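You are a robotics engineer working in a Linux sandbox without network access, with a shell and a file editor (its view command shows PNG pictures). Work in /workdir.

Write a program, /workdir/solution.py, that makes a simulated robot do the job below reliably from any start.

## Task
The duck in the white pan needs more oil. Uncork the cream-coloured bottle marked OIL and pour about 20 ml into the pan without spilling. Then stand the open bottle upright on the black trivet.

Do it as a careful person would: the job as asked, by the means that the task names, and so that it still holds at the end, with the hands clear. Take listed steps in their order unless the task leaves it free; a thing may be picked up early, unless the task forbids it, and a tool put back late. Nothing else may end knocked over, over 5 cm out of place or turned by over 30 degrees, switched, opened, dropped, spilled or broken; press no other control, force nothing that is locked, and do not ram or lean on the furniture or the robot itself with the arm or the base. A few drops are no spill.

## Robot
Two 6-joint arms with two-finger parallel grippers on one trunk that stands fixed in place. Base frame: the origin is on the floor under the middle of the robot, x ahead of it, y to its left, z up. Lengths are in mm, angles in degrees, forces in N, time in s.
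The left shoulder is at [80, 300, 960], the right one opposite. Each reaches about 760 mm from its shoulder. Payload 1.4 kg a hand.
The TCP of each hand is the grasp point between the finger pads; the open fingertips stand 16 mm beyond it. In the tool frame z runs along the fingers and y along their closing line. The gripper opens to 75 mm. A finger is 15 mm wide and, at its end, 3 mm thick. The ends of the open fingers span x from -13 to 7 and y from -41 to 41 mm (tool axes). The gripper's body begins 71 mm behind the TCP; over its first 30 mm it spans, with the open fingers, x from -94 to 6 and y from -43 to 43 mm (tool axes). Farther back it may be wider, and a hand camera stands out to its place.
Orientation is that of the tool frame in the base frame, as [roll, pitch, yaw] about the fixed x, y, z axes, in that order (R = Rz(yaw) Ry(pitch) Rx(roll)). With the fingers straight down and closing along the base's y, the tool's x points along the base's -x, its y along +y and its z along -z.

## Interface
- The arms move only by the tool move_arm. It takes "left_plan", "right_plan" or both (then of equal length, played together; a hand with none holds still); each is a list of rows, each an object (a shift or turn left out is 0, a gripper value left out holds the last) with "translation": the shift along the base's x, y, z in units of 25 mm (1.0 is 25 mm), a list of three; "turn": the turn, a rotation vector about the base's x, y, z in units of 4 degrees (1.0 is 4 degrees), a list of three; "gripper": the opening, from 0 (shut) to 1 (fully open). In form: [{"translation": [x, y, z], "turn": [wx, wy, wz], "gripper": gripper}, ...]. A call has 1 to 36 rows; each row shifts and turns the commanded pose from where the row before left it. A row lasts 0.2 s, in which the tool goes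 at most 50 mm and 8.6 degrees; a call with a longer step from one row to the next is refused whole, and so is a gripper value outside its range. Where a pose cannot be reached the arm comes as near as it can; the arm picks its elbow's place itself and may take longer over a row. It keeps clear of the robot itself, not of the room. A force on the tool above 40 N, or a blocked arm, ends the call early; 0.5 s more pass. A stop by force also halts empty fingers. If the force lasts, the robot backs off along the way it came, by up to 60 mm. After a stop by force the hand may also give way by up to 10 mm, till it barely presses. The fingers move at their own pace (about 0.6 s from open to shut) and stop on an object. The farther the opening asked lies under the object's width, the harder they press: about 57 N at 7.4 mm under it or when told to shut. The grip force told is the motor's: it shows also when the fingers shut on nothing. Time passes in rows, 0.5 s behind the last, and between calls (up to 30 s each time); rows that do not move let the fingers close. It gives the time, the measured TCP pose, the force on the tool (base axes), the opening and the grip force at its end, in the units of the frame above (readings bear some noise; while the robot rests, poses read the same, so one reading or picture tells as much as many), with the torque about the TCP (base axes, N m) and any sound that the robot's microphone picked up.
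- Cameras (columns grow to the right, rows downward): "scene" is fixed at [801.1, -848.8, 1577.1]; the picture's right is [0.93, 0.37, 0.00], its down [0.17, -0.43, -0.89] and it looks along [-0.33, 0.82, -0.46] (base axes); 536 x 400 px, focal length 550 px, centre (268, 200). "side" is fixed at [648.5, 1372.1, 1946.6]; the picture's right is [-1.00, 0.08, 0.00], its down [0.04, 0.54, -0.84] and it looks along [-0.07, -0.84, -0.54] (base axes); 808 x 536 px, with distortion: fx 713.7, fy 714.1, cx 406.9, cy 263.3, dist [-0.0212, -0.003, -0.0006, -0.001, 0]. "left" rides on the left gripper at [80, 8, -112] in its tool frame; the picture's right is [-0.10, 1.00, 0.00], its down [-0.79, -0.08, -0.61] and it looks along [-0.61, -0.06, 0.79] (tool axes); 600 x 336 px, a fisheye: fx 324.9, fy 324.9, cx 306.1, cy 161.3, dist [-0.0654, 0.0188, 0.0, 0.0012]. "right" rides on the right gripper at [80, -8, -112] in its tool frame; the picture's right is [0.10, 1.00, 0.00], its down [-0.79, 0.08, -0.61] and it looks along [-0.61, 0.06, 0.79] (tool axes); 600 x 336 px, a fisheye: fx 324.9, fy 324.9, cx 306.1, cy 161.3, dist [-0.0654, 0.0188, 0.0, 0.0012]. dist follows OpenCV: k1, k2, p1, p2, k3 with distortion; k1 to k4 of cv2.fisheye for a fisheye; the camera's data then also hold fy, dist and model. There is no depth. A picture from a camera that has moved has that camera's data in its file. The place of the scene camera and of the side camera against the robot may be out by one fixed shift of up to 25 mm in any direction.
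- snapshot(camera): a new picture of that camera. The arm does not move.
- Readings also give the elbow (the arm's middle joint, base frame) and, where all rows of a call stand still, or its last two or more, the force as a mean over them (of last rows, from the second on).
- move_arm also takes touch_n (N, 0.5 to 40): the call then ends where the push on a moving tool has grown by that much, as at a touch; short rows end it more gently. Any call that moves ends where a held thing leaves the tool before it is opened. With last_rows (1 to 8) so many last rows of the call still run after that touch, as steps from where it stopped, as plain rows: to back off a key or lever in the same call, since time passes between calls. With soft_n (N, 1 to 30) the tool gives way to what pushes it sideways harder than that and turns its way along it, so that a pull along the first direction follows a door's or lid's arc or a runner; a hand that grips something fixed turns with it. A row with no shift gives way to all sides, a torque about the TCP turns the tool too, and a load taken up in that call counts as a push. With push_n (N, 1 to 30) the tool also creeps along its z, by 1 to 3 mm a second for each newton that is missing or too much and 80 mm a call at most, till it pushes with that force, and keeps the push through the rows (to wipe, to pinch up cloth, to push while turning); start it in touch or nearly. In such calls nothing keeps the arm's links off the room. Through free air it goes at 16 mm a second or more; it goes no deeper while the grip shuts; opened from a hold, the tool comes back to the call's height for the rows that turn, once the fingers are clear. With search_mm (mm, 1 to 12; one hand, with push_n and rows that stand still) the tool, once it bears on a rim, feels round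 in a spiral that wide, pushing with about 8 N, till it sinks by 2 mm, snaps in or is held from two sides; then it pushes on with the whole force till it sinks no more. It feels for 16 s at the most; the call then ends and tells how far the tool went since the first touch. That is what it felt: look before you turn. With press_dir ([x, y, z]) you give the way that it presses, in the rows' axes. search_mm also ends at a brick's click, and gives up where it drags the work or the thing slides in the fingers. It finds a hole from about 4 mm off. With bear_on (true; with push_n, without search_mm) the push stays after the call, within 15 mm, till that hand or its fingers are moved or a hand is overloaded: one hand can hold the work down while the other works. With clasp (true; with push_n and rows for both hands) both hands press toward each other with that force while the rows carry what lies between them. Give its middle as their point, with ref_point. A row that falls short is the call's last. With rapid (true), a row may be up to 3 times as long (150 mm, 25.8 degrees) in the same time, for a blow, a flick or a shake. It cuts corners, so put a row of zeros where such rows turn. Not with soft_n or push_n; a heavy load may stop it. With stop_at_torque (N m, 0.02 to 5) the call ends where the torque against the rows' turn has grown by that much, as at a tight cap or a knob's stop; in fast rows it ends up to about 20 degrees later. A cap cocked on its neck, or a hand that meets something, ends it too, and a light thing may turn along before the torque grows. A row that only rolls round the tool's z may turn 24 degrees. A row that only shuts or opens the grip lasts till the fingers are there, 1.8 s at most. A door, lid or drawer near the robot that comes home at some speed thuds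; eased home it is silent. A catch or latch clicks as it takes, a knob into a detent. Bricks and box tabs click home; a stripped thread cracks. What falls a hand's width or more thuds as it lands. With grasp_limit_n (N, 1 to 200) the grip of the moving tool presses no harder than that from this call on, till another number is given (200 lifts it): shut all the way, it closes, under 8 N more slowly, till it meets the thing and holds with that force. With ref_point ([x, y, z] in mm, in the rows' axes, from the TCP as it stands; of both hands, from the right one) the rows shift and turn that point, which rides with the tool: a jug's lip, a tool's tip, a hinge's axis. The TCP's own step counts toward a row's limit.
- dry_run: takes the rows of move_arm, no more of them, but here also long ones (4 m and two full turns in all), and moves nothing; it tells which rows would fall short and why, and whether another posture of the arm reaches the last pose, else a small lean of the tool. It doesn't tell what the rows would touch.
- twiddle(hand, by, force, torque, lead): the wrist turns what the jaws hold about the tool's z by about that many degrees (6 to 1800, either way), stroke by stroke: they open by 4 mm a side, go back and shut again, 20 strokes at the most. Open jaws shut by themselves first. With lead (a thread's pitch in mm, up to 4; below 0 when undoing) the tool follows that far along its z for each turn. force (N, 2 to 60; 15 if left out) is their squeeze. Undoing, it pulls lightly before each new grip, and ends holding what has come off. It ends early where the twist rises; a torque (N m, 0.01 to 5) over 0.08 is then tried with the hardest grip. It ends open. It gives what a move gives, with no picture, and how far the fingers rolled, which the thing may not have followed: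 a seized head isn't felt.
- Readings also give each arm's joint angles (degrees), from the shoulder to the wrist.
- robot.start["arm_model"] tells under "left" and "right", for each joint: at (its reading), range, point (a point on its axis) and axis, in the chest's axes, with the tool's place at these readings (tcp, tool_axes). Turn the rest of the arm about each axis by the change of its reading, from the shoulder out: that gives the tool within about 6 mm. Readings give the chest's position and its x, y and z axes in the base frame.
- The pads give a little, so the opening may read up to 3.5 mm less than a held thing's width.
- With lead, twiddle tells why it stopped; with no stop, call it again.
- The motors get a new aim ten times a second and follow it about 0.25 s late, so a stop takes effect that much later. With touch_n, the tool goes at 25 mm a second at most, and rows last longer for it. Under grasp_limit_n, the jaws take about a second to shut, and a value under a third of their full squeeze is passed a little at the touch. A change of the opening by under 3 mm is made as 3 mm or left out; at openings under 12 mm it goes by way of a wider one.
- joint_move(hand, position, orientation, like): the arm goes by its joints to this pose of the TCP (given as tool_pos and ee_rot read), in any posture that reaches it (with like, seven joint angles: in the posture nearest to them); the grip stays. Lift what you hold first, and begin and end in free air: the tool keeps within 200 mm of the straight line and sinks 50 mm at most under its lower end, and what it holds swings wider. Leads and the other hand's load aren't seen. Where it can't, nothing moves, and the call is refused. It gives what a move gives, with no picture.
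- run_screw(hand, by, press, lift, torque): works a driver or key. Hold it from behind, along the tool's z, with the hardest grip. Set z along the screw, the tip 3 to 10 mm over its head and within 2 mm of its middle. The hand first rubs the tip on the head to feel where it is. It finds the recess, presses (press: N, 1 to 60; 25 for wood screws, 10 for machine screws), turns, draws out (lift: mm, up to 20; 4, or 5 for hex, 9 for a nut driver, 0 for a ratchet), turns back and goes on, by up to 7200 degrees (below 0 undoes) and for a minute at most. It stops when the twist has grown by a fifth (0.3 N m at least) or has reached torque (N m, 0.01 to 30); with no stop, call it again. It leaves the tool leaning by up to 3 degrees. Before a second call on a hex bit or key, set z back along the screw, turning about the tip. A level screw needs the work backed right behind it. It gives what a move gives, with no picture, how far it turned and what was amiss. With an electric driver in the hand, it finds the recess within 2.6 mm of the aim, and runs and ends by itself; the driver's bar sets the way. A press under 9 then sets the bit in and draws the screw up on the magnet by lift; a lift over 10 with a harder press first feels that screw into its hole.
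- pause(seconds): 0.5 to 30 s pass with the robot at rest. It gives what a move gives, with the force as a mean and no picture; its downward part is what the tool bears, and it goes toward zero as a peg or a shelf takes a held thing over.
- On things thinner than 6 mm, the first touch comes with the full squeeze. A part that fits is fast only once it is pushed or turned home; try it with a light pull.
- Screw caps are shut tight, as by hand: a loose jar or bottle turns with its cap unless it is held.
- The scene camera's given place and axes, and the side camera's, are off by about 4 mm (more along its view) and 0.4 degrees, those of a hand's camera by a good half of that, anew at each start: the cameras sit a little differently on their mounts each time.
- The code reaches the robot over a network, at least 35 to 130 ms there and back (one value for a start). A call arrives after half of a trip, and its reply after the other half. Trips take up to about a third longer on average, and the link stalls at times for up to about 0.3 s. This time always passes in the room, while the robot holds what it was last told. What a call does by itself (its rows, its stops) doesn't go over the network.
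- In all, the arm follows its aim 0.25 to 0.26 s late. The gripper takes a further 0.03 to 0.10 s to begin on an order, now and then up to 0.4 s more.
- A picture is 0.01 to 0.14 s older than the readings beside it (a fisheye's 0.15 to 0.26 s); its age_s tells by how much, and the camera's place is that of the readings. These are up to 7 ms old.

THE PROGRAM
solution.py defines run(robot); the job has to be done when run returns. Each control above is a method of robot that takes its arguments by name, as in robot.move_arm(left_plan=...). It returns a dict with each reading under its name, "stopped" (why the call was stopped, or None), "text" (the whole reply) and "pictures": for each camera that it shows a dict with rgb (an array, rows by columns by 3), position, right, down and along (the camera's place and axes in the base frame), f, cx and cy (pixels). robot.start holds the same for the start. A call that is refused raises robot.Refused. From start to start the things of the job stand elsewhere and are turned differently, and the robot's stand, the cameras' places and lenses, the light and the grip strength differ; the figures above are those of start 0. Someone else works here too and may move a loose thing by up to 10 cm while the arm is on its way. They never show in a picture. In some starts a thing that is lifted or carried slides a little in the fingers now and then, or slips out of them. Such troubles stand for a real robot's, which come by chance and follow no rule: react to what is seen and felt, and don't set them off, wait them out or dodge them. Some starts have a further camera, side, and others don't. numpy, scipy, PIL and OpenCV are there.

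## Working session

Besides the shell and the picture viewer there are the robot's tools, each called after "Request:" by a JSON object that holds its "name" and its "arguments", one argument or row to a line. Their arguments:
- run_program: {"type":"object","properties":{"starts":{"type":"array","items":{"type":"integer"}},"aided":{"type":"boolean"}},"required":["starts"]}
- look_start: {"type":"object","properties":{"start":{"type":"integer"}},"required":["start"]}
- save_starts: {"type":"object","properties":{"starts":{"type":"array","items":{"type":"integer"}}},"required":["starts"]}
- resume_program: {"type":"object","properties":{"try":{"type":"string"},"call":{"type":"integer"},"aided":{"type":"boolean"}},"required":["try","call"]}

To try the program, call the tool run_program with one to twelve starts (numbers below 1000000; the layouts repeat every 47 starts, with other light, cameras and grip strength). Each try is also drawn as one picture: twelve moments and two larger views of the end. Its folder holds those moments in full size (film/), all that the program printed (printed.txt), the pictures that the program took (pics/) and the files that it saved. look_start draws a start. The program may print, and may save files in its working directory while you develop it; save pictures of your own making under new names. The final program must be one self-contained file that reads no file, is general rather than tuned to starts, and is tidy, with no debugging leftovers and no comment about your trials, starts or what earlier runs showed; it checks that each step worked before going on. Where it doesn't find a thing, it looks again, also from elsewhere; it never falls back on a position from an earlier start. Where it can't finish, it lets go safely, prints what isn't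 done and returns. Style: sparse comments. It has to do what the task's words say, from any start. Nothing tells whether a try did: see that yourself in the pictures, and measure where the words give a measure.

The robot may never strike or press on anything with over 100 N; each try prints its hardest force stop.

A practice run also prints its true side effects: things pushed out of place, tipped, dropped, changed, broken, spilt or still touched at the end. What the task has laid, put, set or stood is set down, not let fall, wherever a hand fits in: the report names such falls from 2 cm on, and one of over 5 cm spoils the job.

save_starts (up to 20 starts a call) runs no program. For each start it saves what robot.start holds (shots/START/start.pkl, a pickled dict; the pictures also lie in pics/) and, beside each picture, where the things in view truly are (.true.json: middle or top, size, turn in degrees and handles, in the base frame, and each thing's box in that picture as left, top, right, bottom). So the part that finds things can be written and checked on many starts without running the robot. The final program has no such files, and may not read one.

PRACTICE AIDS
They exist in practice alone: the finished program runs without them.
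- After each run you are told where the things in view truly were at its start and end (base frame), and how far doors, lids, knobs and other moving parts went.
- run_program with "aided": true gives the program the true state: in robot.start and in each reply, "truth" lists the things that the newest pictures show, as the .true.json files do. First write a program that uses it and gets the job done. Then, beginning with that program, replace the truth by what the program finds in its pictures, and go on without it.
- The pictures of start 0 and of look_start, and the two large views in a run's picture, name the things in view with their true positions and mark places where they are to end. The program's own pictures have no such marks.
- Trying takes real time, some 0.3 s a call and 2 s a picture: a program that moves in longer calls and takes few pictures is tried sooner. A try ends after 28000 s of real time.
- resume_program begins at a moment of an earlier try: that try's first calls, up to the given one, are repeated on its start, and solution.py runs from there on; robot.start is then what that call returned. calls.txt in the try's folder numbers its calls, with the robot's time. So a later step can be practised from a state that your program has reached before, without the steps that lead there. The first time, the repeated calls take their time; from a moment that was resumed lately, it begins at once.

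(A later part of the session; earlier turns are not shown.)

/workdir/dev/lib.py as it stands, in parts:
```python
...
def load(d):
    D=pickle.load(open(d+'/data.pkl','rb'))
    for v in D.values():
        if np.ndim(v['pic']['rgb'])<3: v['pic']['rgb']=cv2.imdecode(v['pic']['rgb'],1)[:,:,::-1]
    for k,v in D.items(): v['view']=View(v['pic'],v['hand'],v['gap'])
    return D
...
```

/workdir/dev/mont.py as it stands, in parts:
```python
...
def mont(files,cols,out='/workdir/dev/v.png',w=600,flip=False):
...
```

View /workdir/dev/v.png

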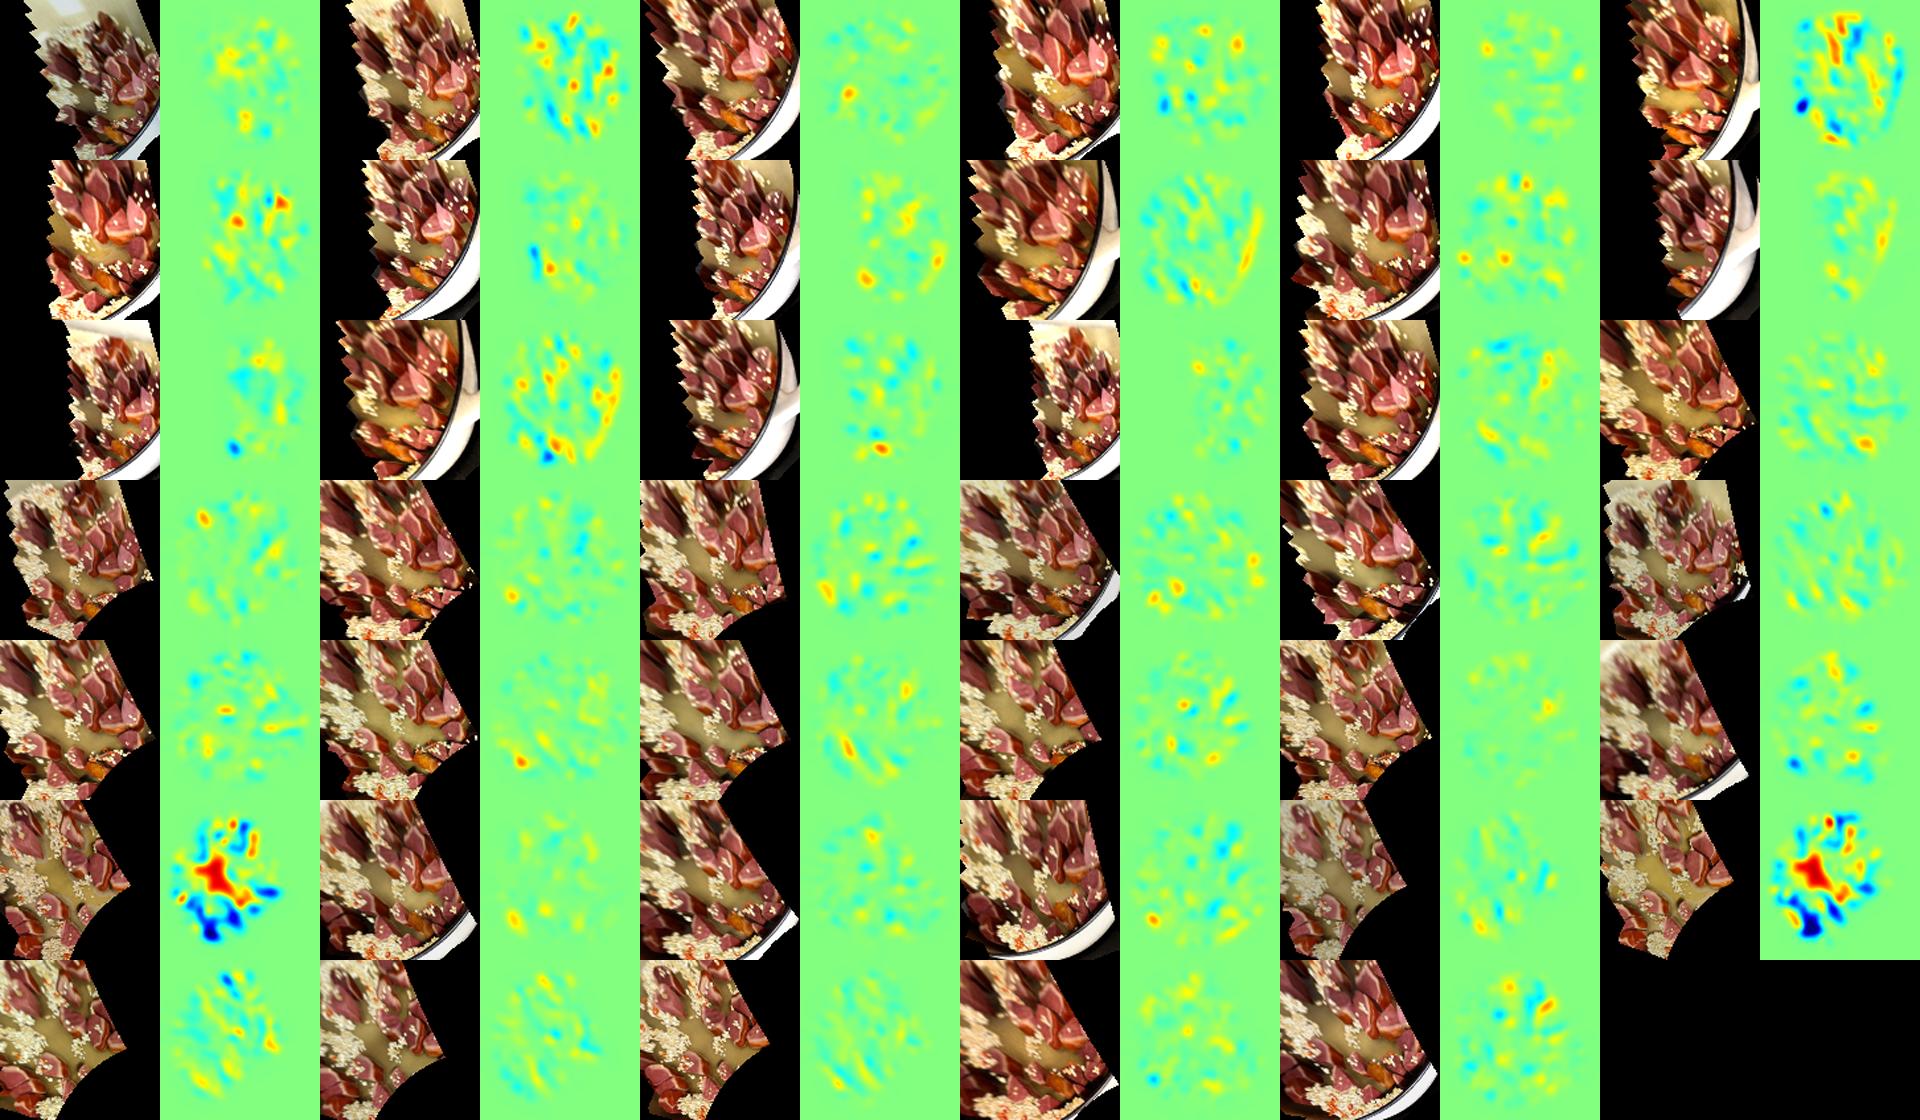

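```bash
cd /workdir/dev; cat > t49.py <<'E'
from lib import *
from scipy.ndimage import minimum_filter,uniform_filter
s=np.arange(120,-121,-2.0); RR=np.hypot(*np.meshgrid(s,s))
def feats(f):
    r,g,b=np.moveaxis(gaussian_filter(np.log(f['im'].astype(np.float32)+8),(1,1,0)),-1,0)
    return r-g,g-b,(r+g+b)/3
def floor(f):
    rg,y,l=feats(f)
    m=f['seen']&(RR<80)
    lo,hi=np.percentile(rg[m],[15,85])
    rough=maximum_filter(l,5)-minimum_filter(l,5)
    red=maximum_filter(rg,5)>lo+0.3*(hi-lo)
    good=minimum_filter(m,5)&~red
    return good&(rough<=np.percentile(rough[good],40)) if good.any() else good
def rise(a,b):
    m=floor(a)&minimum_filter(b['seen'],5)
    d=feats(b)[1]-feats(a)[1]
    return np.percentile(d[m],75)-np.median(d[a['seen']&b['seen']&(RR<100)]) if m.sum()>5 else 0,m
if __name__=='__main__':
  ims=[]
  for f in sorted(glob.glob('pc/'+sys.argv[1]+'.pkl')):
    F,fl=pickle.load(open(f,'rb'))
    firsts=sorted(set(x['first'] for x in F)); W=[[x for x in F if x['first']==k][-1] for k in firsts]
    sc=[rise(a,b)[0]*100 for a,b in zip(W,W[1:])]
    i=int(np.argmax(np.array(sc)>7)) 
    m=rise(W[i],W[i+1])[1]
    print(f[3:-4],m.sum(),'pre max %.1f'%max(sc[:i] or [0]),' '.join('%s%.1f:%.0f(%d)'%('*'*(j==i),W[j+1]['tilt'],sc[j],np.mean(fl.get(W[j+1]['first'],[0]))) for j in range(max(i-4,0),min(i+4,len(sc)))))
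    im=np.clip(W[i+1]['im'].astype(np.float32)[:,:,::-1]*110/W[i+1]['im'].astype(np.float32).mean(),0,255).astype(np.uint8)*W[i+1]['seen'][...,None]
    im2=im.astype(np.uint8).copy(); im2[m]=(255,0,0)
    ims+=[im.astype(np.uint8),im2]
  mont(ims,12,w=160)
E
python t49.py '*'
```

```text
032_start0 41 pre max 1.5 86.3:1(3) 86.5:0(1) 87.3:1(1) 87.6:0(1) *88.1:14(5) 88.3:40(25) 88.3:5(12) 89.1:14(12)
032_start11 109 pre max 1.1 86.5:0(2) 86.9:1(2) 87.5:1(1) 87.9:1(7) *88.5:26(21) 88.5:11(12) 88.7:14(9)
032_start6 152 pre max 1.5 85.1:1(2) 85.6:1(2) 85.8:1(2) 86.4:1(5) *86.9:25(12) 86.9:15(8) 87.4:16(13)
034_start15 191 pre max 4.1 83.5:1(2) 84.3:2(2) 84.5:0(2) 85.0:4(5) *85.0:15(6) 85.9:16(8) 86.4:17(13) 88.8:48(27)
034_start7 107 pre max 1.4 88.4:1(0) 89.0:0(0) 89.5:1(0) 90.1:-0(0) *90.6:22(22) 93.4:49(28)
036_start10 110 pre max 2.7 82.3:-0(1) 82.8:1(1) 83.3:1(1) 83.6:1(2) *84.3:7(1) 84.5:1(1) 85.1:0(1) 76.3:-1(2)
036_start15 162 pre max 6.5 85.3:0(1) 85.6:0(1) 86.3:7(6) 86.4:3(4) *87.0:7(6) 87.6:16(10) 88.1:8(19) 90.2:45(20)
036_start18 56 pre max 1.1 86.1:0(0) 86.4:1(0) 87.0:1(0) 87.0:1(0) *87.6:24(8) 90.9:67(22)
036_start21 41 pre max 1.8 88.4:1(1) 89.2:1(1) 89.5:-0(1) 90.1:0(20) *92.8:81(22)
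041_start10 287 pre max 0.0 *75.3:1(1) 75.4:1(1) 75.5:3(2) 75.6:1(1)
041_start15 222 pre max 1.4 84.8:1(3) 85.1:1(2) 85.7:0(2) 85.9:1(2) *86.5:20(25) 89.4:27(11)
041_start19 128 pre max 0.0 *74.1:0(0) 74.4:0(0) 75.1:1(0) 75.2:0(0)
041_start20 34 pre max 1.7 89.1:1(1) 89.6:0(3) 90.3:1(1) 90.4:1(4) *91.0:22(30) 93.5:9(18)
042_start10 254 pre max 0.9 77.2:1(3) *77.3:19(3) 77.7:0(3) 77.9:1(3) 78.5:1(3)
042_start19 167 pre max 0.0 *73.9:1(2) 74.3:0(3) 74.8:0(3) 75.5:0(2)
042_start20 43 pre max 1.8 89.3:0(3) 90.0:2(3) 90.4:2(3) 90.9:-1(3) *91.4:24(17) 95.1:8(18) 95.1:22(32)
042_start22 135 pre max 1.4 81.3:0(2) 82.2:1(2) 82.4:0(2) 83.1:1(9) *83.1:17(2) 83.6:10(17) 86.0:24(50) 86.0:6(32)
046_start10 329 pre max 1.4 82.8:0(3) 83.2:1(3) 83.8:1(3) 84.2:1(3) *84.3:24(3) 84.7:1(3) 85.2:2(3) 85.6:1(3)
046_start20 294 pre max 0.7 89.6:0(3) 90.0:1(3) 90.4:0(6) 90.4:1(3) *90.8:24(25) 94.0:6(41) 94.0:7(41)
046_start25 306 pre max 1.3 82.8:0(3) 83.2:1(3) 83.6:1(3) 84.1:1(4) *84.4:24(3) 84.9:1(3) 85.5:1(4) 85.8:1(3)
046_start31 166 pre max 1.4 88.6:-0(2) 89.1:0(2) 89.4:0(3) 90.1:-0(7) *90.1:13(17) 93.3:0(27) 93.3:2(23)
046_start4 298 pre max 1.3 87.9:1(3) 88.1:0(4) 88.7:1(3) 89.3:1(3) *89.5:21(21) 92.9:1(38) 92.9:4(42)
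046_start8 356 pre max 0.4 76.5:0(2) 76.7:0(4) 76.7:0(2) 76.9:0(2) *77.5:21(2) 78.0:0(2) 78.5:1(2) 78.9:0(2)
048_start33 331 pre max 0.5 82.8:0(1) 83.3:0(3) 83.9:0(2) 84.4:0(7) *84.8:18(32) 87.4:13(50) 87.4:9(65)
048_start34 291 pre max 0.6 83.7:0(1) 84.4:0(2) 84.9:0(2) 85.3:0(12) *88.2:30(42) 88.2:8(25)
048_start35 266 pre max 1.6 89.4:1(3) 89.7:1(3) 90.2:0(10) 90.2:1(7) *92.8:17(24) 92.8:2(31)
048_start36 354 pre max 1.7 85.8:0(1) 86.4:0(1) 86.6:0(1) 87.1:0(1) *87.8:18(19) 90.4:4(25) 90.4:4(19)
048_start37 467 pre max 1.2 84.6:0(3) 85.0:1(3) 85.4:1(8) 85.4:0(3) *85.7:20(8) 85.7:1(9) 88.1:1(18) 88.1:9(18)
048_start38 402 pre max 0.9 85.0:0(2) 85.5:1(2) 85.8:0(3) 85.8:0(2) *86.5:21(17) 88.4:7(63) 88.4:11(43)
050_start47 434 pre max 0.9 85.1:0(3) 85.7:0(3) 85.9:1(3) 86.9:1(3) *87.2:20(17) 89.8:2(63) 89.8:-0(46)
050_start48 479 pre max 0.7 83.7:0(5) 84.4:1(2) 84.6:0(2) 84.9:0(2) *85.6:18(38) 88.6:2(48) 88.6:-0(57)
050_start49 424 pre max 0.8 88.9:1(2) 89.3:0(2) 89.9:1(2) 90.4:0(2) *90.9:21(7) 91.6:1(19) 94.0:0(48) 94.0:1(37)
050_start51 421 pre max 1.0 86.0:0(2) 86.3:0(2) 86.8:0(2) 87.3:1(2) *87.7:22(12) 90.9:1(37) 90.9:1(44)
050_start54 397 pre max 0.9 89.4:1(2) 90.1:0(2) 90.7:1(2) 90.9:0(2) *91.5:20(17) 94.2:1(43) 94.2:1(57)
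050_start58 476 pre max 0.9 86.1:1(1) 86.6:0(1) 87.0:0(1) 87.3:0(1) *87.8:17(12) 90.9:-0(58) 90.9:1(42)
050_start60 465 pre max 0.5 85.5:0(2) 85.9:0(1) 86.3:0(1) 86.7:0(1) *87.3:18(20) 90.3:2(33) 90.3:12(58)
050_start61 463 pre max 0.6 82.5:0(2) 83.1:0(2) 83.3:0(2) 83.9:1(2) *84.5:19(10) 84.8:0(10) 84.8:1(20) 87.0:-0(51)
050_start64 491 pre max 0.7 85.7:0(2) 86.3:0(2) 86.6:0(2) 87.2:0(6) *87.6:22(14) 90.1:0(32) 90.1:3(33)
050_start68 498 pre max 0.5 90.1:0(2) 90.6:0(2) 91.2:0(4) 91.6:0(2) *92.3:18(38) 94.8:7(69) 94.8:13(72)
050_start75 435 pre max 1.6 85.0:1(3) 85.3:1(3) 85.9:1(3) 85.9:1(4) *86.9:23(5) 87.1:1(25) 89.8:0(4) 89.8:5(6)
050_start82 385 pre max 0.8 86.3:1(2) 86.3:0(2) 86.7:0(4) 86.7:0(3) *89.3:25(28) 89.3:0(25)
```

View /workdir/dev/v.png

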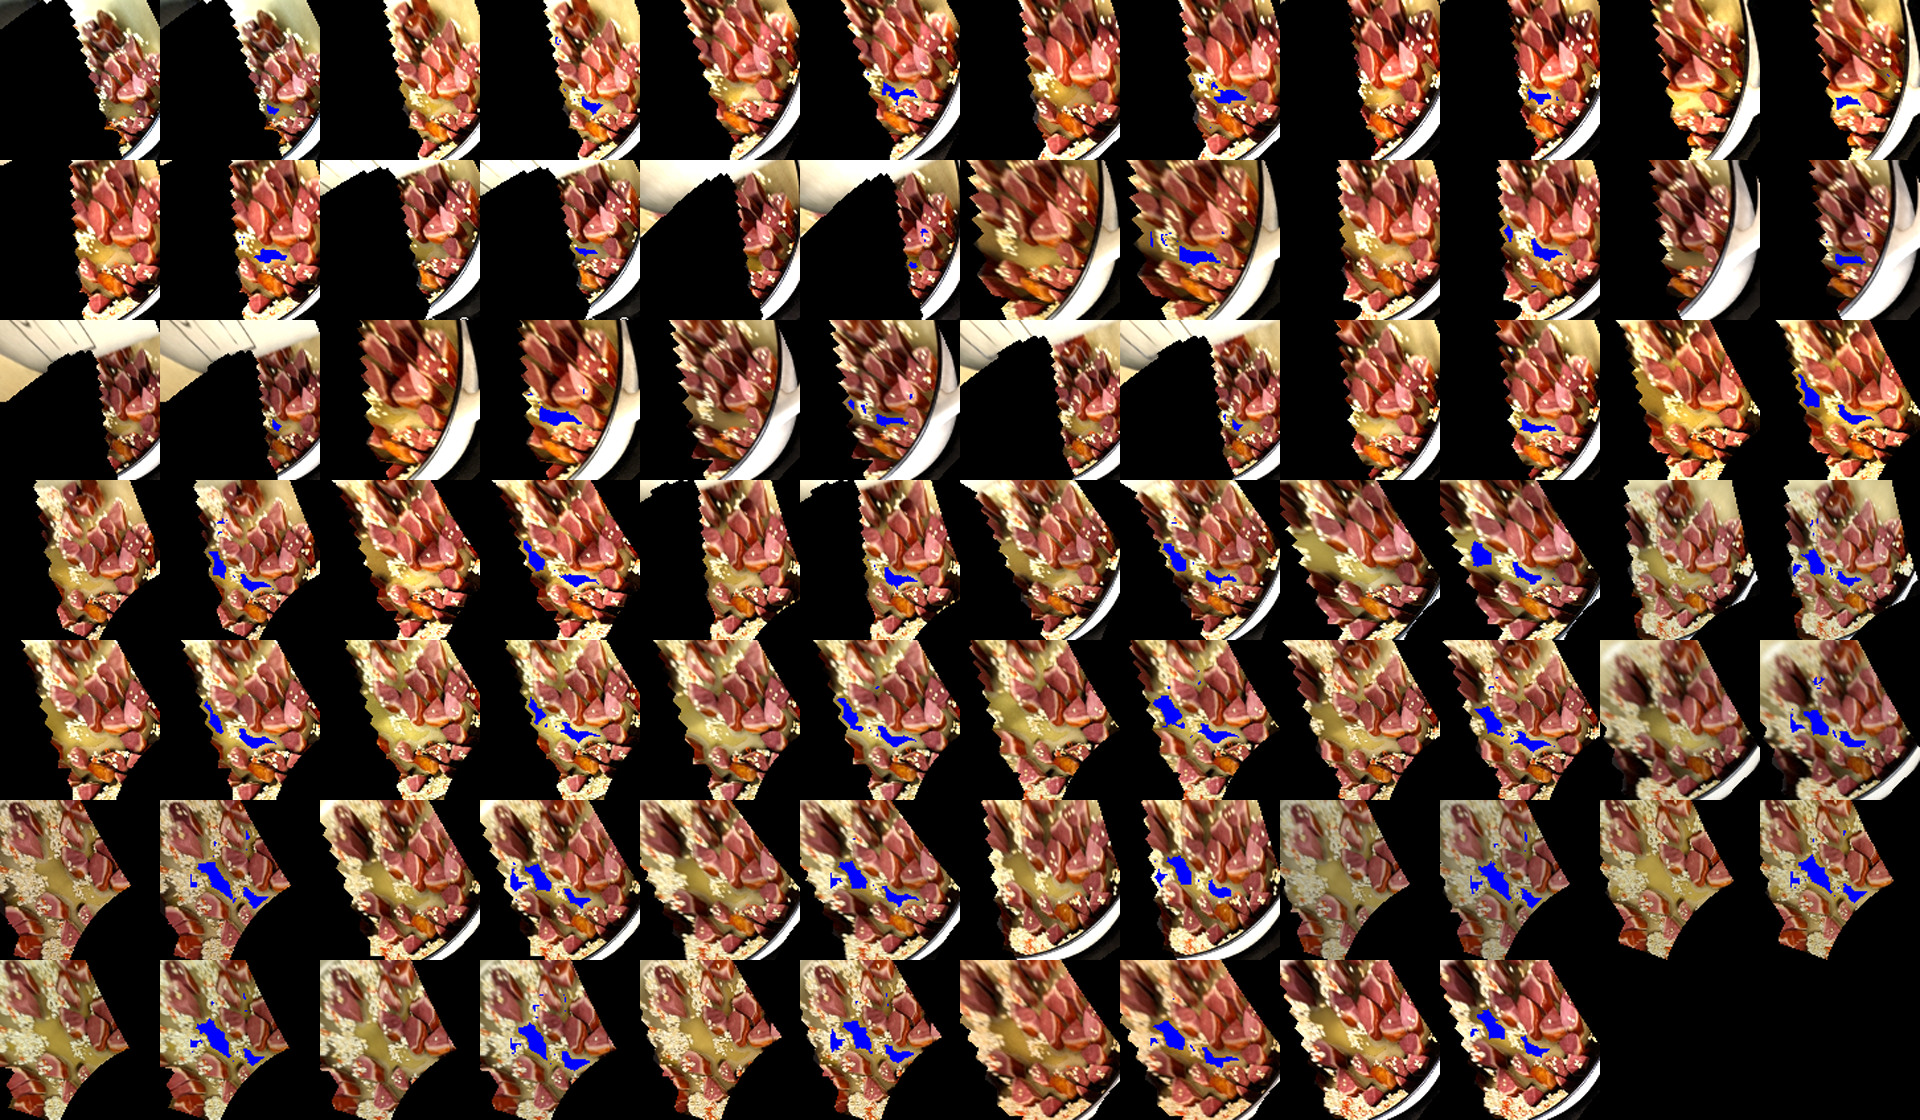

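```bash
cd /workdir; ls; cat build.sh; wc -l parts/*.py; cat parts/1_geo.py
```

```text
build.sh
dev
parts
pics
runs
shots
solution.py
start0
t29.pkl
#!/bin/bash
cd /workdir; cat parts/*.py "$@" > solution.py; python -c "exec(open('solution.py').read())"
  154 parts/1_geo.py
  364 parts/2_vision.py
   98 parts/3_motion.py
  476 parts/4_job.py
 1092 total
"""Uncork the oil bottle, pour about 20 ml into the pan, stand the bottle on the trivet.

Lengths are in mm and angles in degrees, in the base frame. A pose is (position, rotation matrix).
"""
import time
from contextlib import suppress
from functools import cached_property
from itertools import product

import cv2
import numpy as np
from scipy.ndimage import gaussian_filter, maximum_filter
from scipy.spatial.transform import Rotation

UP = np.array([0.0, 0.0, 1.0])
COUNTER_Z = 900.0
TRIVET_Z, TRIVET_RADIUS = 918.0, 90.0
PAN_RIM_Z, PAN_RADIUS = 963.0, 150.0
NECK_HEIGHT, LIP_HEIGHT, CORK_HEIGHT = 136.0, 152.0, 161.0  # over the bottle's foot
BOTTLE_WEIGHT = 3.0  # N
# Grips on the standing bottle: (TCP short of its axis, TCP over its foot, pitch of the fingers).
GRIP = 6.0, 86.0, 14.0  # as low as leaves the lip in view of the hand's camera
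PINCH = 5.5, 169.0, 42.0  # on the cork, clear of the lip and of the other hand
OVER, BEFORE, NEAR = (90, 205, 40), (62, 155, 31), (30, 114, 20)  # the way to GRIP
# From the middle of the pan's rim: where the hand's camera has the rim in view, and where the oil falls beside the duck.
NEAR_SIDE, BARE_SPOT = np.array([-70.0, -55, 50]), np.array([-15.0, 35, 37])
FIRST_TILT = 76.0  # no oil comes yet
# 20 ml run out at this tilt beyond the first drops (per mm of the gripped width) in this many seconds.
DOSE_TILT, DOSE_TIME = 0.064, 7.0


class Trouble(Exception):
    """A step of the job did not work."""


class Stopped(Trouble):
    """A move ended early."""


# ---------------------------------------------------------------- geometry

def unit(v):
    return v / (np.linalg.norm(v, axis=-1, keepdims=True) + 1e-12)


def rotation(vector):
    return Rotation.from_rotvec(vector, degrees=True).as_matrix()


def rotvec(matrix):
    return Rotation.from_matrix(matrix).as_rotvec(degrees=True)


def level(heading):
    return np.array([np.cos(np.radians(heading)), np.sin(np.radians(heading)), 0.0])


def bearing(v):
    return np.degrees(np.arctan2(v[1], v[0]))


def lean(axis):
    return np.degrees(np.arccos(np.clip(axis[2], -1, 1)))


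def hand_axes(heading, pitch, roll=0.0):
    """Tool axes with the fingers pointing along heading and pitch degrees below level."""
    z = level(heading) * np.cos(np.radians(pitch)) - UP * np.sin(np.radians(pitch))
    y = level(heading + 90)
    return np.column_stack([np.cross(y, z), y, z]) @ rotation(roll * UP)


def hold(back, height, pitch, heading=0.0):
    """The hand's pose in the frame of a standing thing."""
    return height * UP - back * level(heading), hand_axes(heading, pitch)


def compose(outer, inner):
    return outer[0] + outer[1] @ inner[0], outer[1] @ inner[1]


def inverse(pose):
    return -pose[1].T @ pose[0], pose[1].T


def approach(bottle, heading, stage):
    """The hand's pose at a stage of its way to the bottle, square to the face that is nearest to heading."""
    return compose(bottle, hold(*stage, 90 * round(bearing(level(heading) @ bottle[1]) / 90)))


def difference(start, end):
    return end[0] - start[0], rotvec(end[1] @ start[1].T)


def apart(a, b):
    return np.linalg.norm((a - b)[:2])


class Chain:
    """Kinematics of one arm."""

    JOINTS = [0, 1, 3, 4, 5, 6]
    STIFFNESS = np.array([80.0, 80.0, 80.0, 10.0, 10.0, 10.0])  # N m / rad

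    def __init__(self, start, hand):
        model, chest = start["arm_model"][hand], np.array(start["chest position"])
        self.zero = np.array(model["at"])[self.JOINTS]
        self.limits = np.array(model["range"])[self.JOINTS]
        self.points = np.array(model["point"])[self.JOINTS] + chest
        self.axes = unit(np.array(model["axis"])[self.JOINTS])
        self.tool = (np.array(model["tcp"]) + chest,
                     Rotation.from_matrix(np.array(model["tool_axes"]).T).as_matrix())
        self.shoulder = self.points[0]

    def forward(self, q):
        """The tool pose and the Jacobian (shift rows, then turn rows, per radian)."""
        link, points, axes = (np.zeros(3), np.eye(3)), [], []
        for point, axis, angle in zip(self.points, self.axes, q - self.zero):
            points.append(link[0] + link[1] @ point)
            axes.append(link[1] @ axis)
            turn = rotation(axis * angle)
            link = compose(link, (point - turn @ point, turn))
        tool = compose(link, self.tool)
        return tool, np.vstack([np.cross(axes, tool[0] - points).T, np.transpose(axes)])

    def solve(self, pose):
        """Joint angles for a pose, or None."""
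        q, scale = np.array([0.0, 20, 110, 0, 90, 0]), np.array([1, 1, 1, 200, 200, 200.0])
        for _ in range(30):
            (p, axes), jacobian = self.forward(q)
            error = scale * np.r_[pose[0] - p, np.radians(rotvec(pose[1] @ axes.T))]
            if np.linalg.norm(error) < 0.5:
                return q
            jacobian = scale[:, None] * jacobian
            step = np.degrees(np.linalg.solve(jacobian.T @ jacobian + 25 * np.eye(6), jacobian.T @ error))
            q = np.clip(q + step * min(1, 20 / np.abs(step).max()), *self.limits.T)
        return None

    def margin(self, *poses):
        """Degrees left to the nearest joint limit, straight elbow or folded wrist; below 0 if out of reach."""
        least = 90.0
        for pose in poses:
            q = self.solve(pose)
            if q is None:
                return -1.0
            least = min(least, *(q - self.limits[:, 0]), *(self.limits[:, 1] - q), q[2] - 32, 80 - abs(q[4] - 90))
        return least

    def strain(self, q, force):
        """As a function of n, the command with which the soft joints put out n times this force at the TCP."""
        give = np.degrees(self.forward(q)[1][:3].T @ force / 1000 / self.STIFFNESS)
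        return lambda n: self.forward(q + n * give)[0]
```

```bash
cd /workdir; cat parts/4_job.py
```

```text
# ---------------------------------------------------------------- the job

class Job:
    """The right hand holds the bottle; the left draws the cork and lends its camera."""

    def __init__(self, robot):
        self.arms = Arms(robot)
        self.cameras = [name for name in robot.start["pictures"] if name not in self.arms.chain]
        self.trivet = self.pan = None
        self.rim = None  # the middle of the pan's rim in the right arm's readings
        self.held = None  # the bottle's pose in the right hand
        self.cork = None  # the corked bottle's pose in the left hand
        self.stance = None  # the bottle's pose as the right arm read it while it stood on the counter
        self.skew = 0.0  # how much farther the right hand is rolled than it reads
        self.open = self.poured = False

    def vantage(self, hand, place, back, height=1110):
        """A pose from which the hand's camera looks down on a place."""
        chain = self.arms.chain[hand]
        outward = 1 if hand == "right" else -1
        headings = bearing(place - chain.shoulder) + outward * np.array([0, 15, 30, 45])
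        poses = [(place * [1, 1, 0] - back * level(heading) + height * UP, hand_axes(heading, pitch))
                 for pitch in (58, 54, 50, 44) for heading in headings]
        return next((pose for pose in poses if chain.margin(pose) > 9), poses[-4])

    def survey(self):
        """Note where the fixed cameras see the trivet and the pan; gives the places where they see the bottle."""
        views = [self.arms.look(name) for name in self.cameras]
        trivets = [place for score, place in map(find_trivet, views) if score > 0.6]
        pans = [place for score, place in map(find_pan, views) if score > 0.7]
        self.trivet = np.mean(trivets, 0) if trivets else self.trivet
        self.pan = np.mean(pans, 0) if pans else self.pan
        return [pose[0] for score, pose in sorted(map(search_bottle, views), key=lambda found: -found[0]) if score > 0.3]

    def home_in(self, hand, bottle, aim, measure, tolerance):
        """Move to aim(bottle) and look, till the hand is where it should be; gives the bottle as last seen."""
        for attempt in range(4):
            self.arms.go(0.6, True, **{hand: aim(bottle)})
            score, bottle = measure(self.arms.look(hand), bottle)
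            if score < 0.4:
                break
            if np.linalg.norm(aim(bottle)[0] - self.arms.pose(hand)[0]) < tolerance + 1.5 * attempt:
                return bottle
        return None

    # ------------------------------------------------------------ taking and setting down the bottle

    def find_bottle(self):
        arms = self.arms
        elsewhere = [(np.array([470, y, 0]), 1160) for y in (-150, 50, -350)]
        for place, height in [(place, 1110) for place in self.survey()] + elsewhere:
            for _ in range(3):
                arms.swing(right=self.vantage("right", place, 150, height))
                score, bottle = search_bottle(arms.look("right"))
                if score < 0.4:
                    break
                if apart(bottle[0], place) < 50 and height == 1110:
                    return bottle
                place, height = bottle[0], 1110
        raise Trouble("the bottle was not found")

    def take_bottle(self):
        for _ in range(5):
            place, axes = self.find_bottle()
            yaw = bearing(axes[:, 0])
            bottle = place, rotation(yaw * UP)
            if self.grasp(bottle, max(yaw + np.arange(0, 360, 90), key=lambda heading: self.ease(bottle, heading))):
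                return
        raise Trouble("the bottle could not be taken")

    def ease(self, bottle, heading):
        chain = self.arms.chain["right"]
        if level(heading) @ unit(bottle[0] - chain.shoulder) < 0.3:
            return -100
        over_trivet = self.trivet is not None and apart(bottle[0] - 130 * level(heading), self.trivet) < TRIVET_RADIUS + 35
        return chain.margin(*(approach(bottle, heading, stage) for stage in (OVER, BEFORE, NEAR, GRIP))) - 20 * over_trivet

    def sight(self, view, guess):
        return measure_open(view, guess) if self.open else measure_corked(view, guess, 50, (0, 90), 4)

    def grasp(self, bottle, heading):
        arms = self.arms
        arms.go(right=approach(bottle, heading, OVER))
        if self.sight(arms.look("right"), bottle)[0] < 0.4:
            return False
        seen = self.home_in("right", bottle, lambda seen: approach(seen, heading, BEFORE), self.sight, 15)
        if seen is None:
            arms.go(0.6, right=approach(bottle, heading, OVER))
            return False
        arms.go(0.6, True, right=approach(seen, heading, NEAR))
        return self.pick_up(seen, heading)

    def pick_up(self, bottle, heading):
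        """With the open hand at the standing bottle: grip and lift it, or else withdraw."""
        arms = self.arms
        seen = self.home_in("right", bottle, lambda seen: approach(seen, heading, GRIP),
                            lambda view, guess: measure_close(view, BOTTLE, guess), 4)
        if seen and 39 < arms.grip("right", 0) < 52:
            self.held = inverse(hold(*GRIP, 90 * (arms.gap("right") > 45.7)))
            self.check_hold()
            self.stance = self.bottle()
            self.skew = np.degrees((UP - self.stance[1][:, 2]) @ arms.pose("right")[1][:, 1])
            with suppress(Stopped):
                arms.play({"right": arms.strain("right", UP)}, [0, BOTTLE_WEIGHT])
                arms.shift(0.5, right=(90 * UP, np.zeros(3)))
                if self.holding():
                    return True
            self.lower_bottle()
            self.held = None
        arms.grip("right", 75)
        self.withdraw(seen or bottle, heading)
        return False

    def withdraw(self, bottle, heading):
        for stage in (NEAR, BEFORE, OVER):
            place, axes = approach(bottle, heading, stage)
            self.arms.go(0.6, right=(np.r_[place[:2], max(place[2], self.arms.pose("right")[0][2])], axes))

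    def holding(self, width=37):
        """Whether the right hand has the bottle by its body, or by any part over the given width."""
        return self.held is not None and self.arms.gap("right") > width

    def check_hold(self):
        """See how the bottle sits in the hand."""
        if not self.holding(15):
            raise Trouble("the bottle has slipped out of the hand")
        if not self.holding():
            self.held = compose(self.held, ((inverse(self.held)[0][2] - NECK_HEIGHT) * UP, np.eye(3)))
        score, held = measure_held(self.arms.look("right"), self.held)
        if score > 0.35:
            self.held = held

    def held_well(self, slide):
        """Whether it has slid no more than this, and the oil will miss the lower finger and be seen."""
        self.check_hold()
        x, _, z = self.held[0] + LIP_HEIGHT * self.held[1][:, 2]
        return inverse(self.held)[0][2] < GRIP[1] + slide and 0.93 * z - x > 40 and 80 - x < 1.55 * (z + 112)

    def secure(self, slide=11):
        """Take the bottle, or grip it anew if it sits badly."""
        if not self.holding(15):
            self.arms.grip("right", 75)
            self.take_bottle()
        elif not self.held_well(slide):
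            bottle, heading = self.stand_on_counter()
            if not self.pick_up(bottle, heading):
                self.take_again(bottle, heading)

    def take_again(self, bottle, heading):
        if not any(self.grasp(bottle, heading) for _ in range(4)):
            raise Trouble("the bottle could not be gripped anew")

    def bottle(self):
        return compose(self.arms.pose("right"), self.held)

    def over(self, foot, height):
        """The hand's pose with the bottle truly upright, this high over a place."""
        turn = bearing(foot - self.arms.chain["right"].shoulder) - bearing(self.stance[1] @ self.held[1][2])
        sag = self.stance[0][2] - COUNTER_Z
        return compose((foot + (sag + height) * UP, rotation(turn * UP) @ self.stance[1]), inverse(self.held))

    def lower_bottle(self):
        if self.holding(15):
            with suppress(Stopped):
                self.arms.lower("right", 130)

    def release_bottle(self):
        """Let go of the bottle that stands; gives its pose and the hand's heading."""
        arms = self.arms
        arms.play({"right": arms.strain("right", -UP)}, [0, 0.4 * BOTTLE_WEIGHT])
        bottle, self.held = self.bottle(), None
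        arms.grip("right", 75)
        return bottle, bearing(arms.pose("right")[1][:, 2])

    def stand_on_counter(self):
        foot = np.r_[self.stance[0][:2], COUNTER_Z]
        if self.trivet is not None:
            foot[1] = min(foot[1], self.trivet[1] - 2 * TRIVET_RADIUS)
        self.arms.go(0.8, right=self.over(foot, 110))
        with suppress(Stopped):
            self.arms.go(0.6, True, right=self.over(foot, 25))
        self.lower_bottle()
        return self.release_bottle()

    # ------------------------------------------------------------ the cork

    def uncork(self):
        arms = self.arms
        low = {hand: arms.pose(hand) for hand in arms.chain if arms.pose(hand)[0][2] < 1000}
        if low:
            arms.go(**{hand: (place * [1, 1, 0] + 1030 * UP, axes) for hand, (place, axes) in low.items()})
        station = np.array([400.0, -90, 1178]), rotation(29 * level(235))  # where both arms pull with little friction
        for deeper in (0, 2, 4, 2, 7, 4):
            self.secure()
            with suppress(Stopped):
                arms.go(1, True, right=compose(station, hold(GRIP[0], GRIP[1] - CORK_HEIGHT, GRIP[2], 94)))
            if not self.holding():
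                continue
            self.open = self.pinch(deeper) and self.pull()
            if self.open:
                return self.put_cork_down()
            self.release_cork()
        raise Trouble("the cork could not be drawn")

    def pinch(self, deeper):
        """Take hold of the cork, with the left hand squarely opposite the right."""
        arms, bottle = self.arms, self.bottle()
        opposite = bearing(self.held[1][2]) + 180

        def aim(back):
            return lambda bottle: compose(bottle, hold(PINCH[0] - deeper + back, PINCH[1] + back / 8 - deeper / 2, PINCH[2], opposite))

        arms.swing(left=aim(150)(bottle))
        bottle = self.home_in("left", bottle, aim(80), lambda view, guess: measure_corked(view, guess, 60), 12)
        bottle = bottle and self.home_in("left", bottle, aim(25), lambda view, guess: measure_close(view, CORKED, guess), 5)
        if not bottle:
            return False
        arms.go(0.5, True, left=aim(0)(bottle))
        self.cork = compose(inverse(arms.pose("left")), bottle)
        return 20 < arms.grip("left", 0) < 30

    def pull(self):
        """Tug the hands apart, harder each time, in such a way that the soft wrists stay as they are."""
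        arms, slack, taut = self.arms, 4, False
        axis = compose(arms.pose("left"), self.cork)[1][:, 2]
        start = {hand: arms.pose(hand)[0] for hand in arms.chain}
        strains = {"left": arms.strain("left", axis), "right": arms.strain("right", -self.bottle()[1][:, 2])}
        # Both hands also rise with the pull, so that the bottle's recoil stays clear of the counter.
        paths = {hand: lambda n, strain=strain: (strain(n)[0] + n * UP, strain(n)[1]) for hand, strain in strains.items()}
        for force in range(10, 47, 2):
            rise = np.linspace(slack, force, np.clip(force // 4, 5, 7))
            try:
                if not taut:
                    arms.play(paths, [0, slack / 2, slack])
                arms.play(paths, np.r_[rise, force, rise[::-1]], rapid=force > 34)
                taut = True
            except Stopped:
                taut = False
            left, right = (arms.pose(hand)[0] - start[hand] for hand in ("left", "right"))
            gripping = arms.gap("left") > 18 and self.holding()
            if "pop" in arms.reading["text"] or gripping and (left - right) @ axis > 30:
                return True
            if not gripping:
                break
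            if not taut:
                arms.shift(0.5, **dict.fromkeys(start, (-(left + right) / 2, np.zeros(3))))
        if taut:
            arms.play(paths, [slack, slack / 2, 0])
        return False

    def release_cork(self):
        self.cork = None
        self.arms.grip("left", 75)
        self.arms.shift(0.6, left=(40 * UP - 80 * self.arms.pose("left")[1][:, 2], np.zeros(3)))

    def put_cork_down(self):
        """Stand the cork on a bare spot of the counter, left of the trivet."""
        arms = self.arms
        if self.holding():
            arms.go(0.7, right=(np.array([430.0, -190, 1085]), hand_axes(40, GRIP[2])))
        with suppress(Stopped):
            anchor = self.stance[0] * [1, 1, 0] + [0, 200, TRIVET_Z] if self.trivet is None else self.trivet
            arms.swing(left=self.vantage("left", anchor + [20, 170, 0], 180))
            view = arms.look("left")
            score, seen = find_trivet(view)
            if score > 0.6:
                anchor = self.trivet = seen
            spots = [anchor + [x, y, COUNTER_Z - TRIVET_Z] for y in (200, 240, 280) for x in (10, 40, 70)]
            spot = min(spots, key=lambda spot: max(clutter(view, spot), 0.03))
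            spot[2] = max(COUNTER_Z, spot[2])
            axes = hand_axes(bearing(spot - arms.chain["left"].shoulder), PINCH[2] + 2)
            arms.go(left=(spot + 120 * UP, axes))
            arms.go(0.5, True, left=(spot + 68 * UP, axes))
            if arms.gap("left") > 18:
                arms.lower("left", 110)
        if arms.gap("left") < 18:
            print("The cork has slipped out of the hand.")
        self.cork = None
        arms.grip("left", 60)
        arms.shift(0.5, left=(80 * UP - 30 * arms.pose("left")[1][:, 2], np.zeros(3)))
        arms.grip("left", 75)

    # ------------------------------------------------------------ pouring

    def find_pan(self):
        pans = [place for score, place in (find_pan(self.arms.look(name)) for name in self.cameras) if score > 0.45]
        if pans and (self.pan is None or min(apart(place, self.pan) for place in pans) > 30):
            self.pan = np.mean(pans, 0)
        if self.pan is None:
            raise Trouble("the pan was not found")
        self.rim = self.pan + (self.stance[0][2] - COUNTER_Z) * UP

    def over_pan(self, tilt, spot):
        """The hand's pose with the tilted bottle at a spot's height over the rim and its lip, once level, over that spot."""
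        spot, tipped = self.rim + spot, np.radians(min(tilt, FIRST_TILT))
        z = spot[2] + 25 * np.sin(tipped) + self.held[0][0] * np.cos(tipped)
        shoulder = self.arms.chain["right"].shoulder * [1, 1, 0]
        heading, pitch = bearing(spot - shoulder), GRIP[2] - 4
        reach = min(apart(spot, shoulder), 728 - max(z - 1050, 0))  # a stretched arm is unsteady
        lip = hand_axes(heading - 8, pitch, -90) @ (self.held[0] + LIP_HEIGHT * self.held[1][:, 2])
        return shoulder + reach * level(heading) - lip * [1, 1, 0] + z * UP, hand_axes(heading - 8, pitch, self.skew - tilt)

    def tilt(self):
        return lean(self.bottle()[1][:, 2]) + self.skew

    def roll(self, angle):
        arms = self.arms
        place, axes = arms.pose("right")
        try:
            arms.play({"right": lambda s: (np.zeros(3), rotation(-s * axes[:, 2]))}, [0, angle, angle])
        except Stopped:  # the hand sags after a stop
            arms.go(0.5, right=(place, axes @ rotation(-angle * UP)))
            arms.wait(1)

    def watch(self):
        views = []
        for _ in range(5):
            views.append(self.arms.look("right"))
            time.sleep(0.05)
        return flicker(views, self.bottle())

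    def pour(self):
        self.find_trivet()
        for slide in (11, 11, 15, 19, 19, 19):
            with suppress(Stopped):
                self.secure(slide)
                self.tip_over_pan(slide)
            if self.poured:
                return
        raise Trouble("the bottle could not be held steady over the pan")

    def tip_over_pan(self, slide):
        arms = self.arms
        self.find_pan()
        arms.go(0.8, right=self.over_pan(0, NEAR_SIDE + 10 * UP))
        if not self.held_well(slide):
            return
        self.find_pan()
        arms.go(0.6, right=self.over_pan(0, NEAR_SIDE))
        spot = NEAR_SIDE
        try:
            arms.follow({"right": lambda s: self.over_pan(FIRST_TILT * s, NEAR_SIDE)}, 0.6, 2)
            if not self.held_well(slide):
                return
            score, rim = measure_rim(arms.look("right"), self.rim)
            self.rim, spot = rim if score > 0.35 else self.rim, BARE_SPOT
            for above in (15, 6, 0):  # coming from above, the joints' friction helps to carry the arm
                place, axes = self.over_pan(FIRST_TILT, spot + above * UP)
                shift, turn = difference(arms.pose("right"), (place, axes))
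                arms.shift(0.4, 1, right=(shift - np.clip(shift[2], 0, 8) * UP, turn))
            if self.held_well(slide):
                self.dose()
        finally:
            top = self.tilt()
            arms.follow({"right": lambda s: self.over_pan(top * (1 - s), spot + s * s * (NEAR_SIDE - spot))}, 1, 0)

    def dose(self):
        """Tip the bottle little by little till oil shows, then to the angle beyond the first drops that lets out the dose."""
        arms, tilts, watches = self.arms, [self.tilt()], [self.watch()]
        while self.tilt() < 105:
            self.roll(0.5)
            stir, quiet = self.watch(), np.clip(np.median(np.concatenate(watches)), 1.4, 4.5)
            again = self.watch() if 1.7 < np.median(stir) / quiet < 5 else stir  # faint drops go on, a tremor does not
            tilts.append(self.tilt())
            if np.median(again) > 1.7 * quiet:
                dripping = np.cumprod([ramp(np.mean(earlier) / quiet, 1.4, 2.2) for earlier in watches[:-4:-1]])
                full = tilts[-1] - dripping @ np.diff(tilts)[:-4:-1] + DOSE_TILT * arms.gap("right")
                self.roll(full - self.tilt())
                begun = arms.reading["t"]
                if full - self.tilt() > 0.2:
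                    self.roll(full - self.tilt())
                if np.percentile(self.watch() + self.watch(), 75) > 2.5 * quiet:
                    self.poured = True
                    arms.wait(0.5)
                    arms.wait(max(0.5, begun + DOSE_TIME - arms.reading["t"]))
                    return
            watches.append(stir)
        raise Trouble("no oil came")

    # ------------------------------------------------------------ the trivet

    def find_trivet(self):
        """Look at the trivet with the left hand's camera, going elsewhere if it is not in view."""
        arms = self.arms
        known = [] if self.trivet is None else [self.trivet]
        for place in known + [np.array([450, y, 0]) for y in (150, 0, 300)]:
            for _ in range(2):
                pose = self.vantage("left", place + [0, 50, 0], 180)
                if np.linalg.norm(arms.pose("left")[0] - pose[0]) > 40:
                    arms.swing(left=pose)
                score, seen = find_trivet(arms.look("left"))
                if score < 0.6:
                    break
                if apart(seen, place) < 60:
                    self.trivet = seen
                    return
                place = seen
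        raise Trouble("the trivet was not found")

    def miss(self, bottle, camera="left"):
        """The level way from the bottle's foot to the trivet's middle, and the bottle, each if the camera sees it."""
        view = self.arms.look(camera)
        found, trivet = find_trivet(view)
        score, seen = measure_open(view, bottle)
        seen = seen if score > 0.3 else None
        return (trivet - (seen or bottle)[0]) * [1, 1, 0] if found > 0.5 else None, seen

    def land(self):
        """Bring the bottle down on the trivet; gives whether it may be let go."""
        arms = self.arms
        foot = np.r_[self.trivet[:2], TRIVET_Z]
        arms.go(right=self.over(foot, 100))
        self.check_hold()
        for _ in range(3):
            with suppress(Stopped):
                arms.go(0.6, True, right=self.over(foot, 25))
            if not self.holding():
                self.lower_bottle()
                return True
            miss, _ = self.miss(self.bottle())
            if miss is None or np.linalg.norm(miss) > 80:
                break
            if np.linalg.norm(miss) < 30:
                self.lower_bottle()
                miss, _ = self.miss(self.bottle())
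                if miss is None or np.linalg.norm(miss) < 50 or not self.holding():
                    return True
                break
            foot = foot + miss
        arms.go(0.6, right=self.over(foot, 100))
        arms.go(right=self.over(foot - [0, 220, 0], 100))
        return False

    def stand_on_trivet(self):
        for _ in range(4):
            self.check_hold()
            self.find_trivet()
            try:
                if not self.land():
                    continue
            except Stopped:
                continue
            bottle, heading = self.release_bottle()
            self.withdraw(bottle, heading)
            sights = [self.miss(bottle, camera) for camera in self.arms.chain]
            misses = [np.linalg.norm(miss) for miss, seen in sights if miss is not None and seen]
            if not misses:
                raise Trouble("the bottle is not seen standing on the trivet")
            if min(misses) < TRIVET_RADIUS - 30:
                return
            self.take_again(bottle, heading)
        raise Trouble("the bottle could not be brought onto the trivet")

    def let_go(self):
        """Set down whatever the hands still hold."""
        if self.cork is not None:
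            (self.put_cork_down if self.open else self.release_cork)()
        if self.holding(15):
            self.check_hold()
            self.withdraw(*self.stand_on_counter())


def run(robot):
    job = Job(robot)
    steps = [("uncork the bottle", job.uncork), ("pour the oil", job.pour),
             ("stand the bottle on the trivet", job.stand_on_trivet)]
    try:
        while steps:
            steps[0][1]()
            steps.pop(0)
    except (Trouble, robot.Refused) as trouble:
        print("Not done: %s (%s)." % (", ".join(name for name, _ in steps), trouble))
        try:
            job.let_go()
        except (Trouble, robot.Refused) as trouble:
            print("The hands could not be emptied (%s)." % trouble)
```

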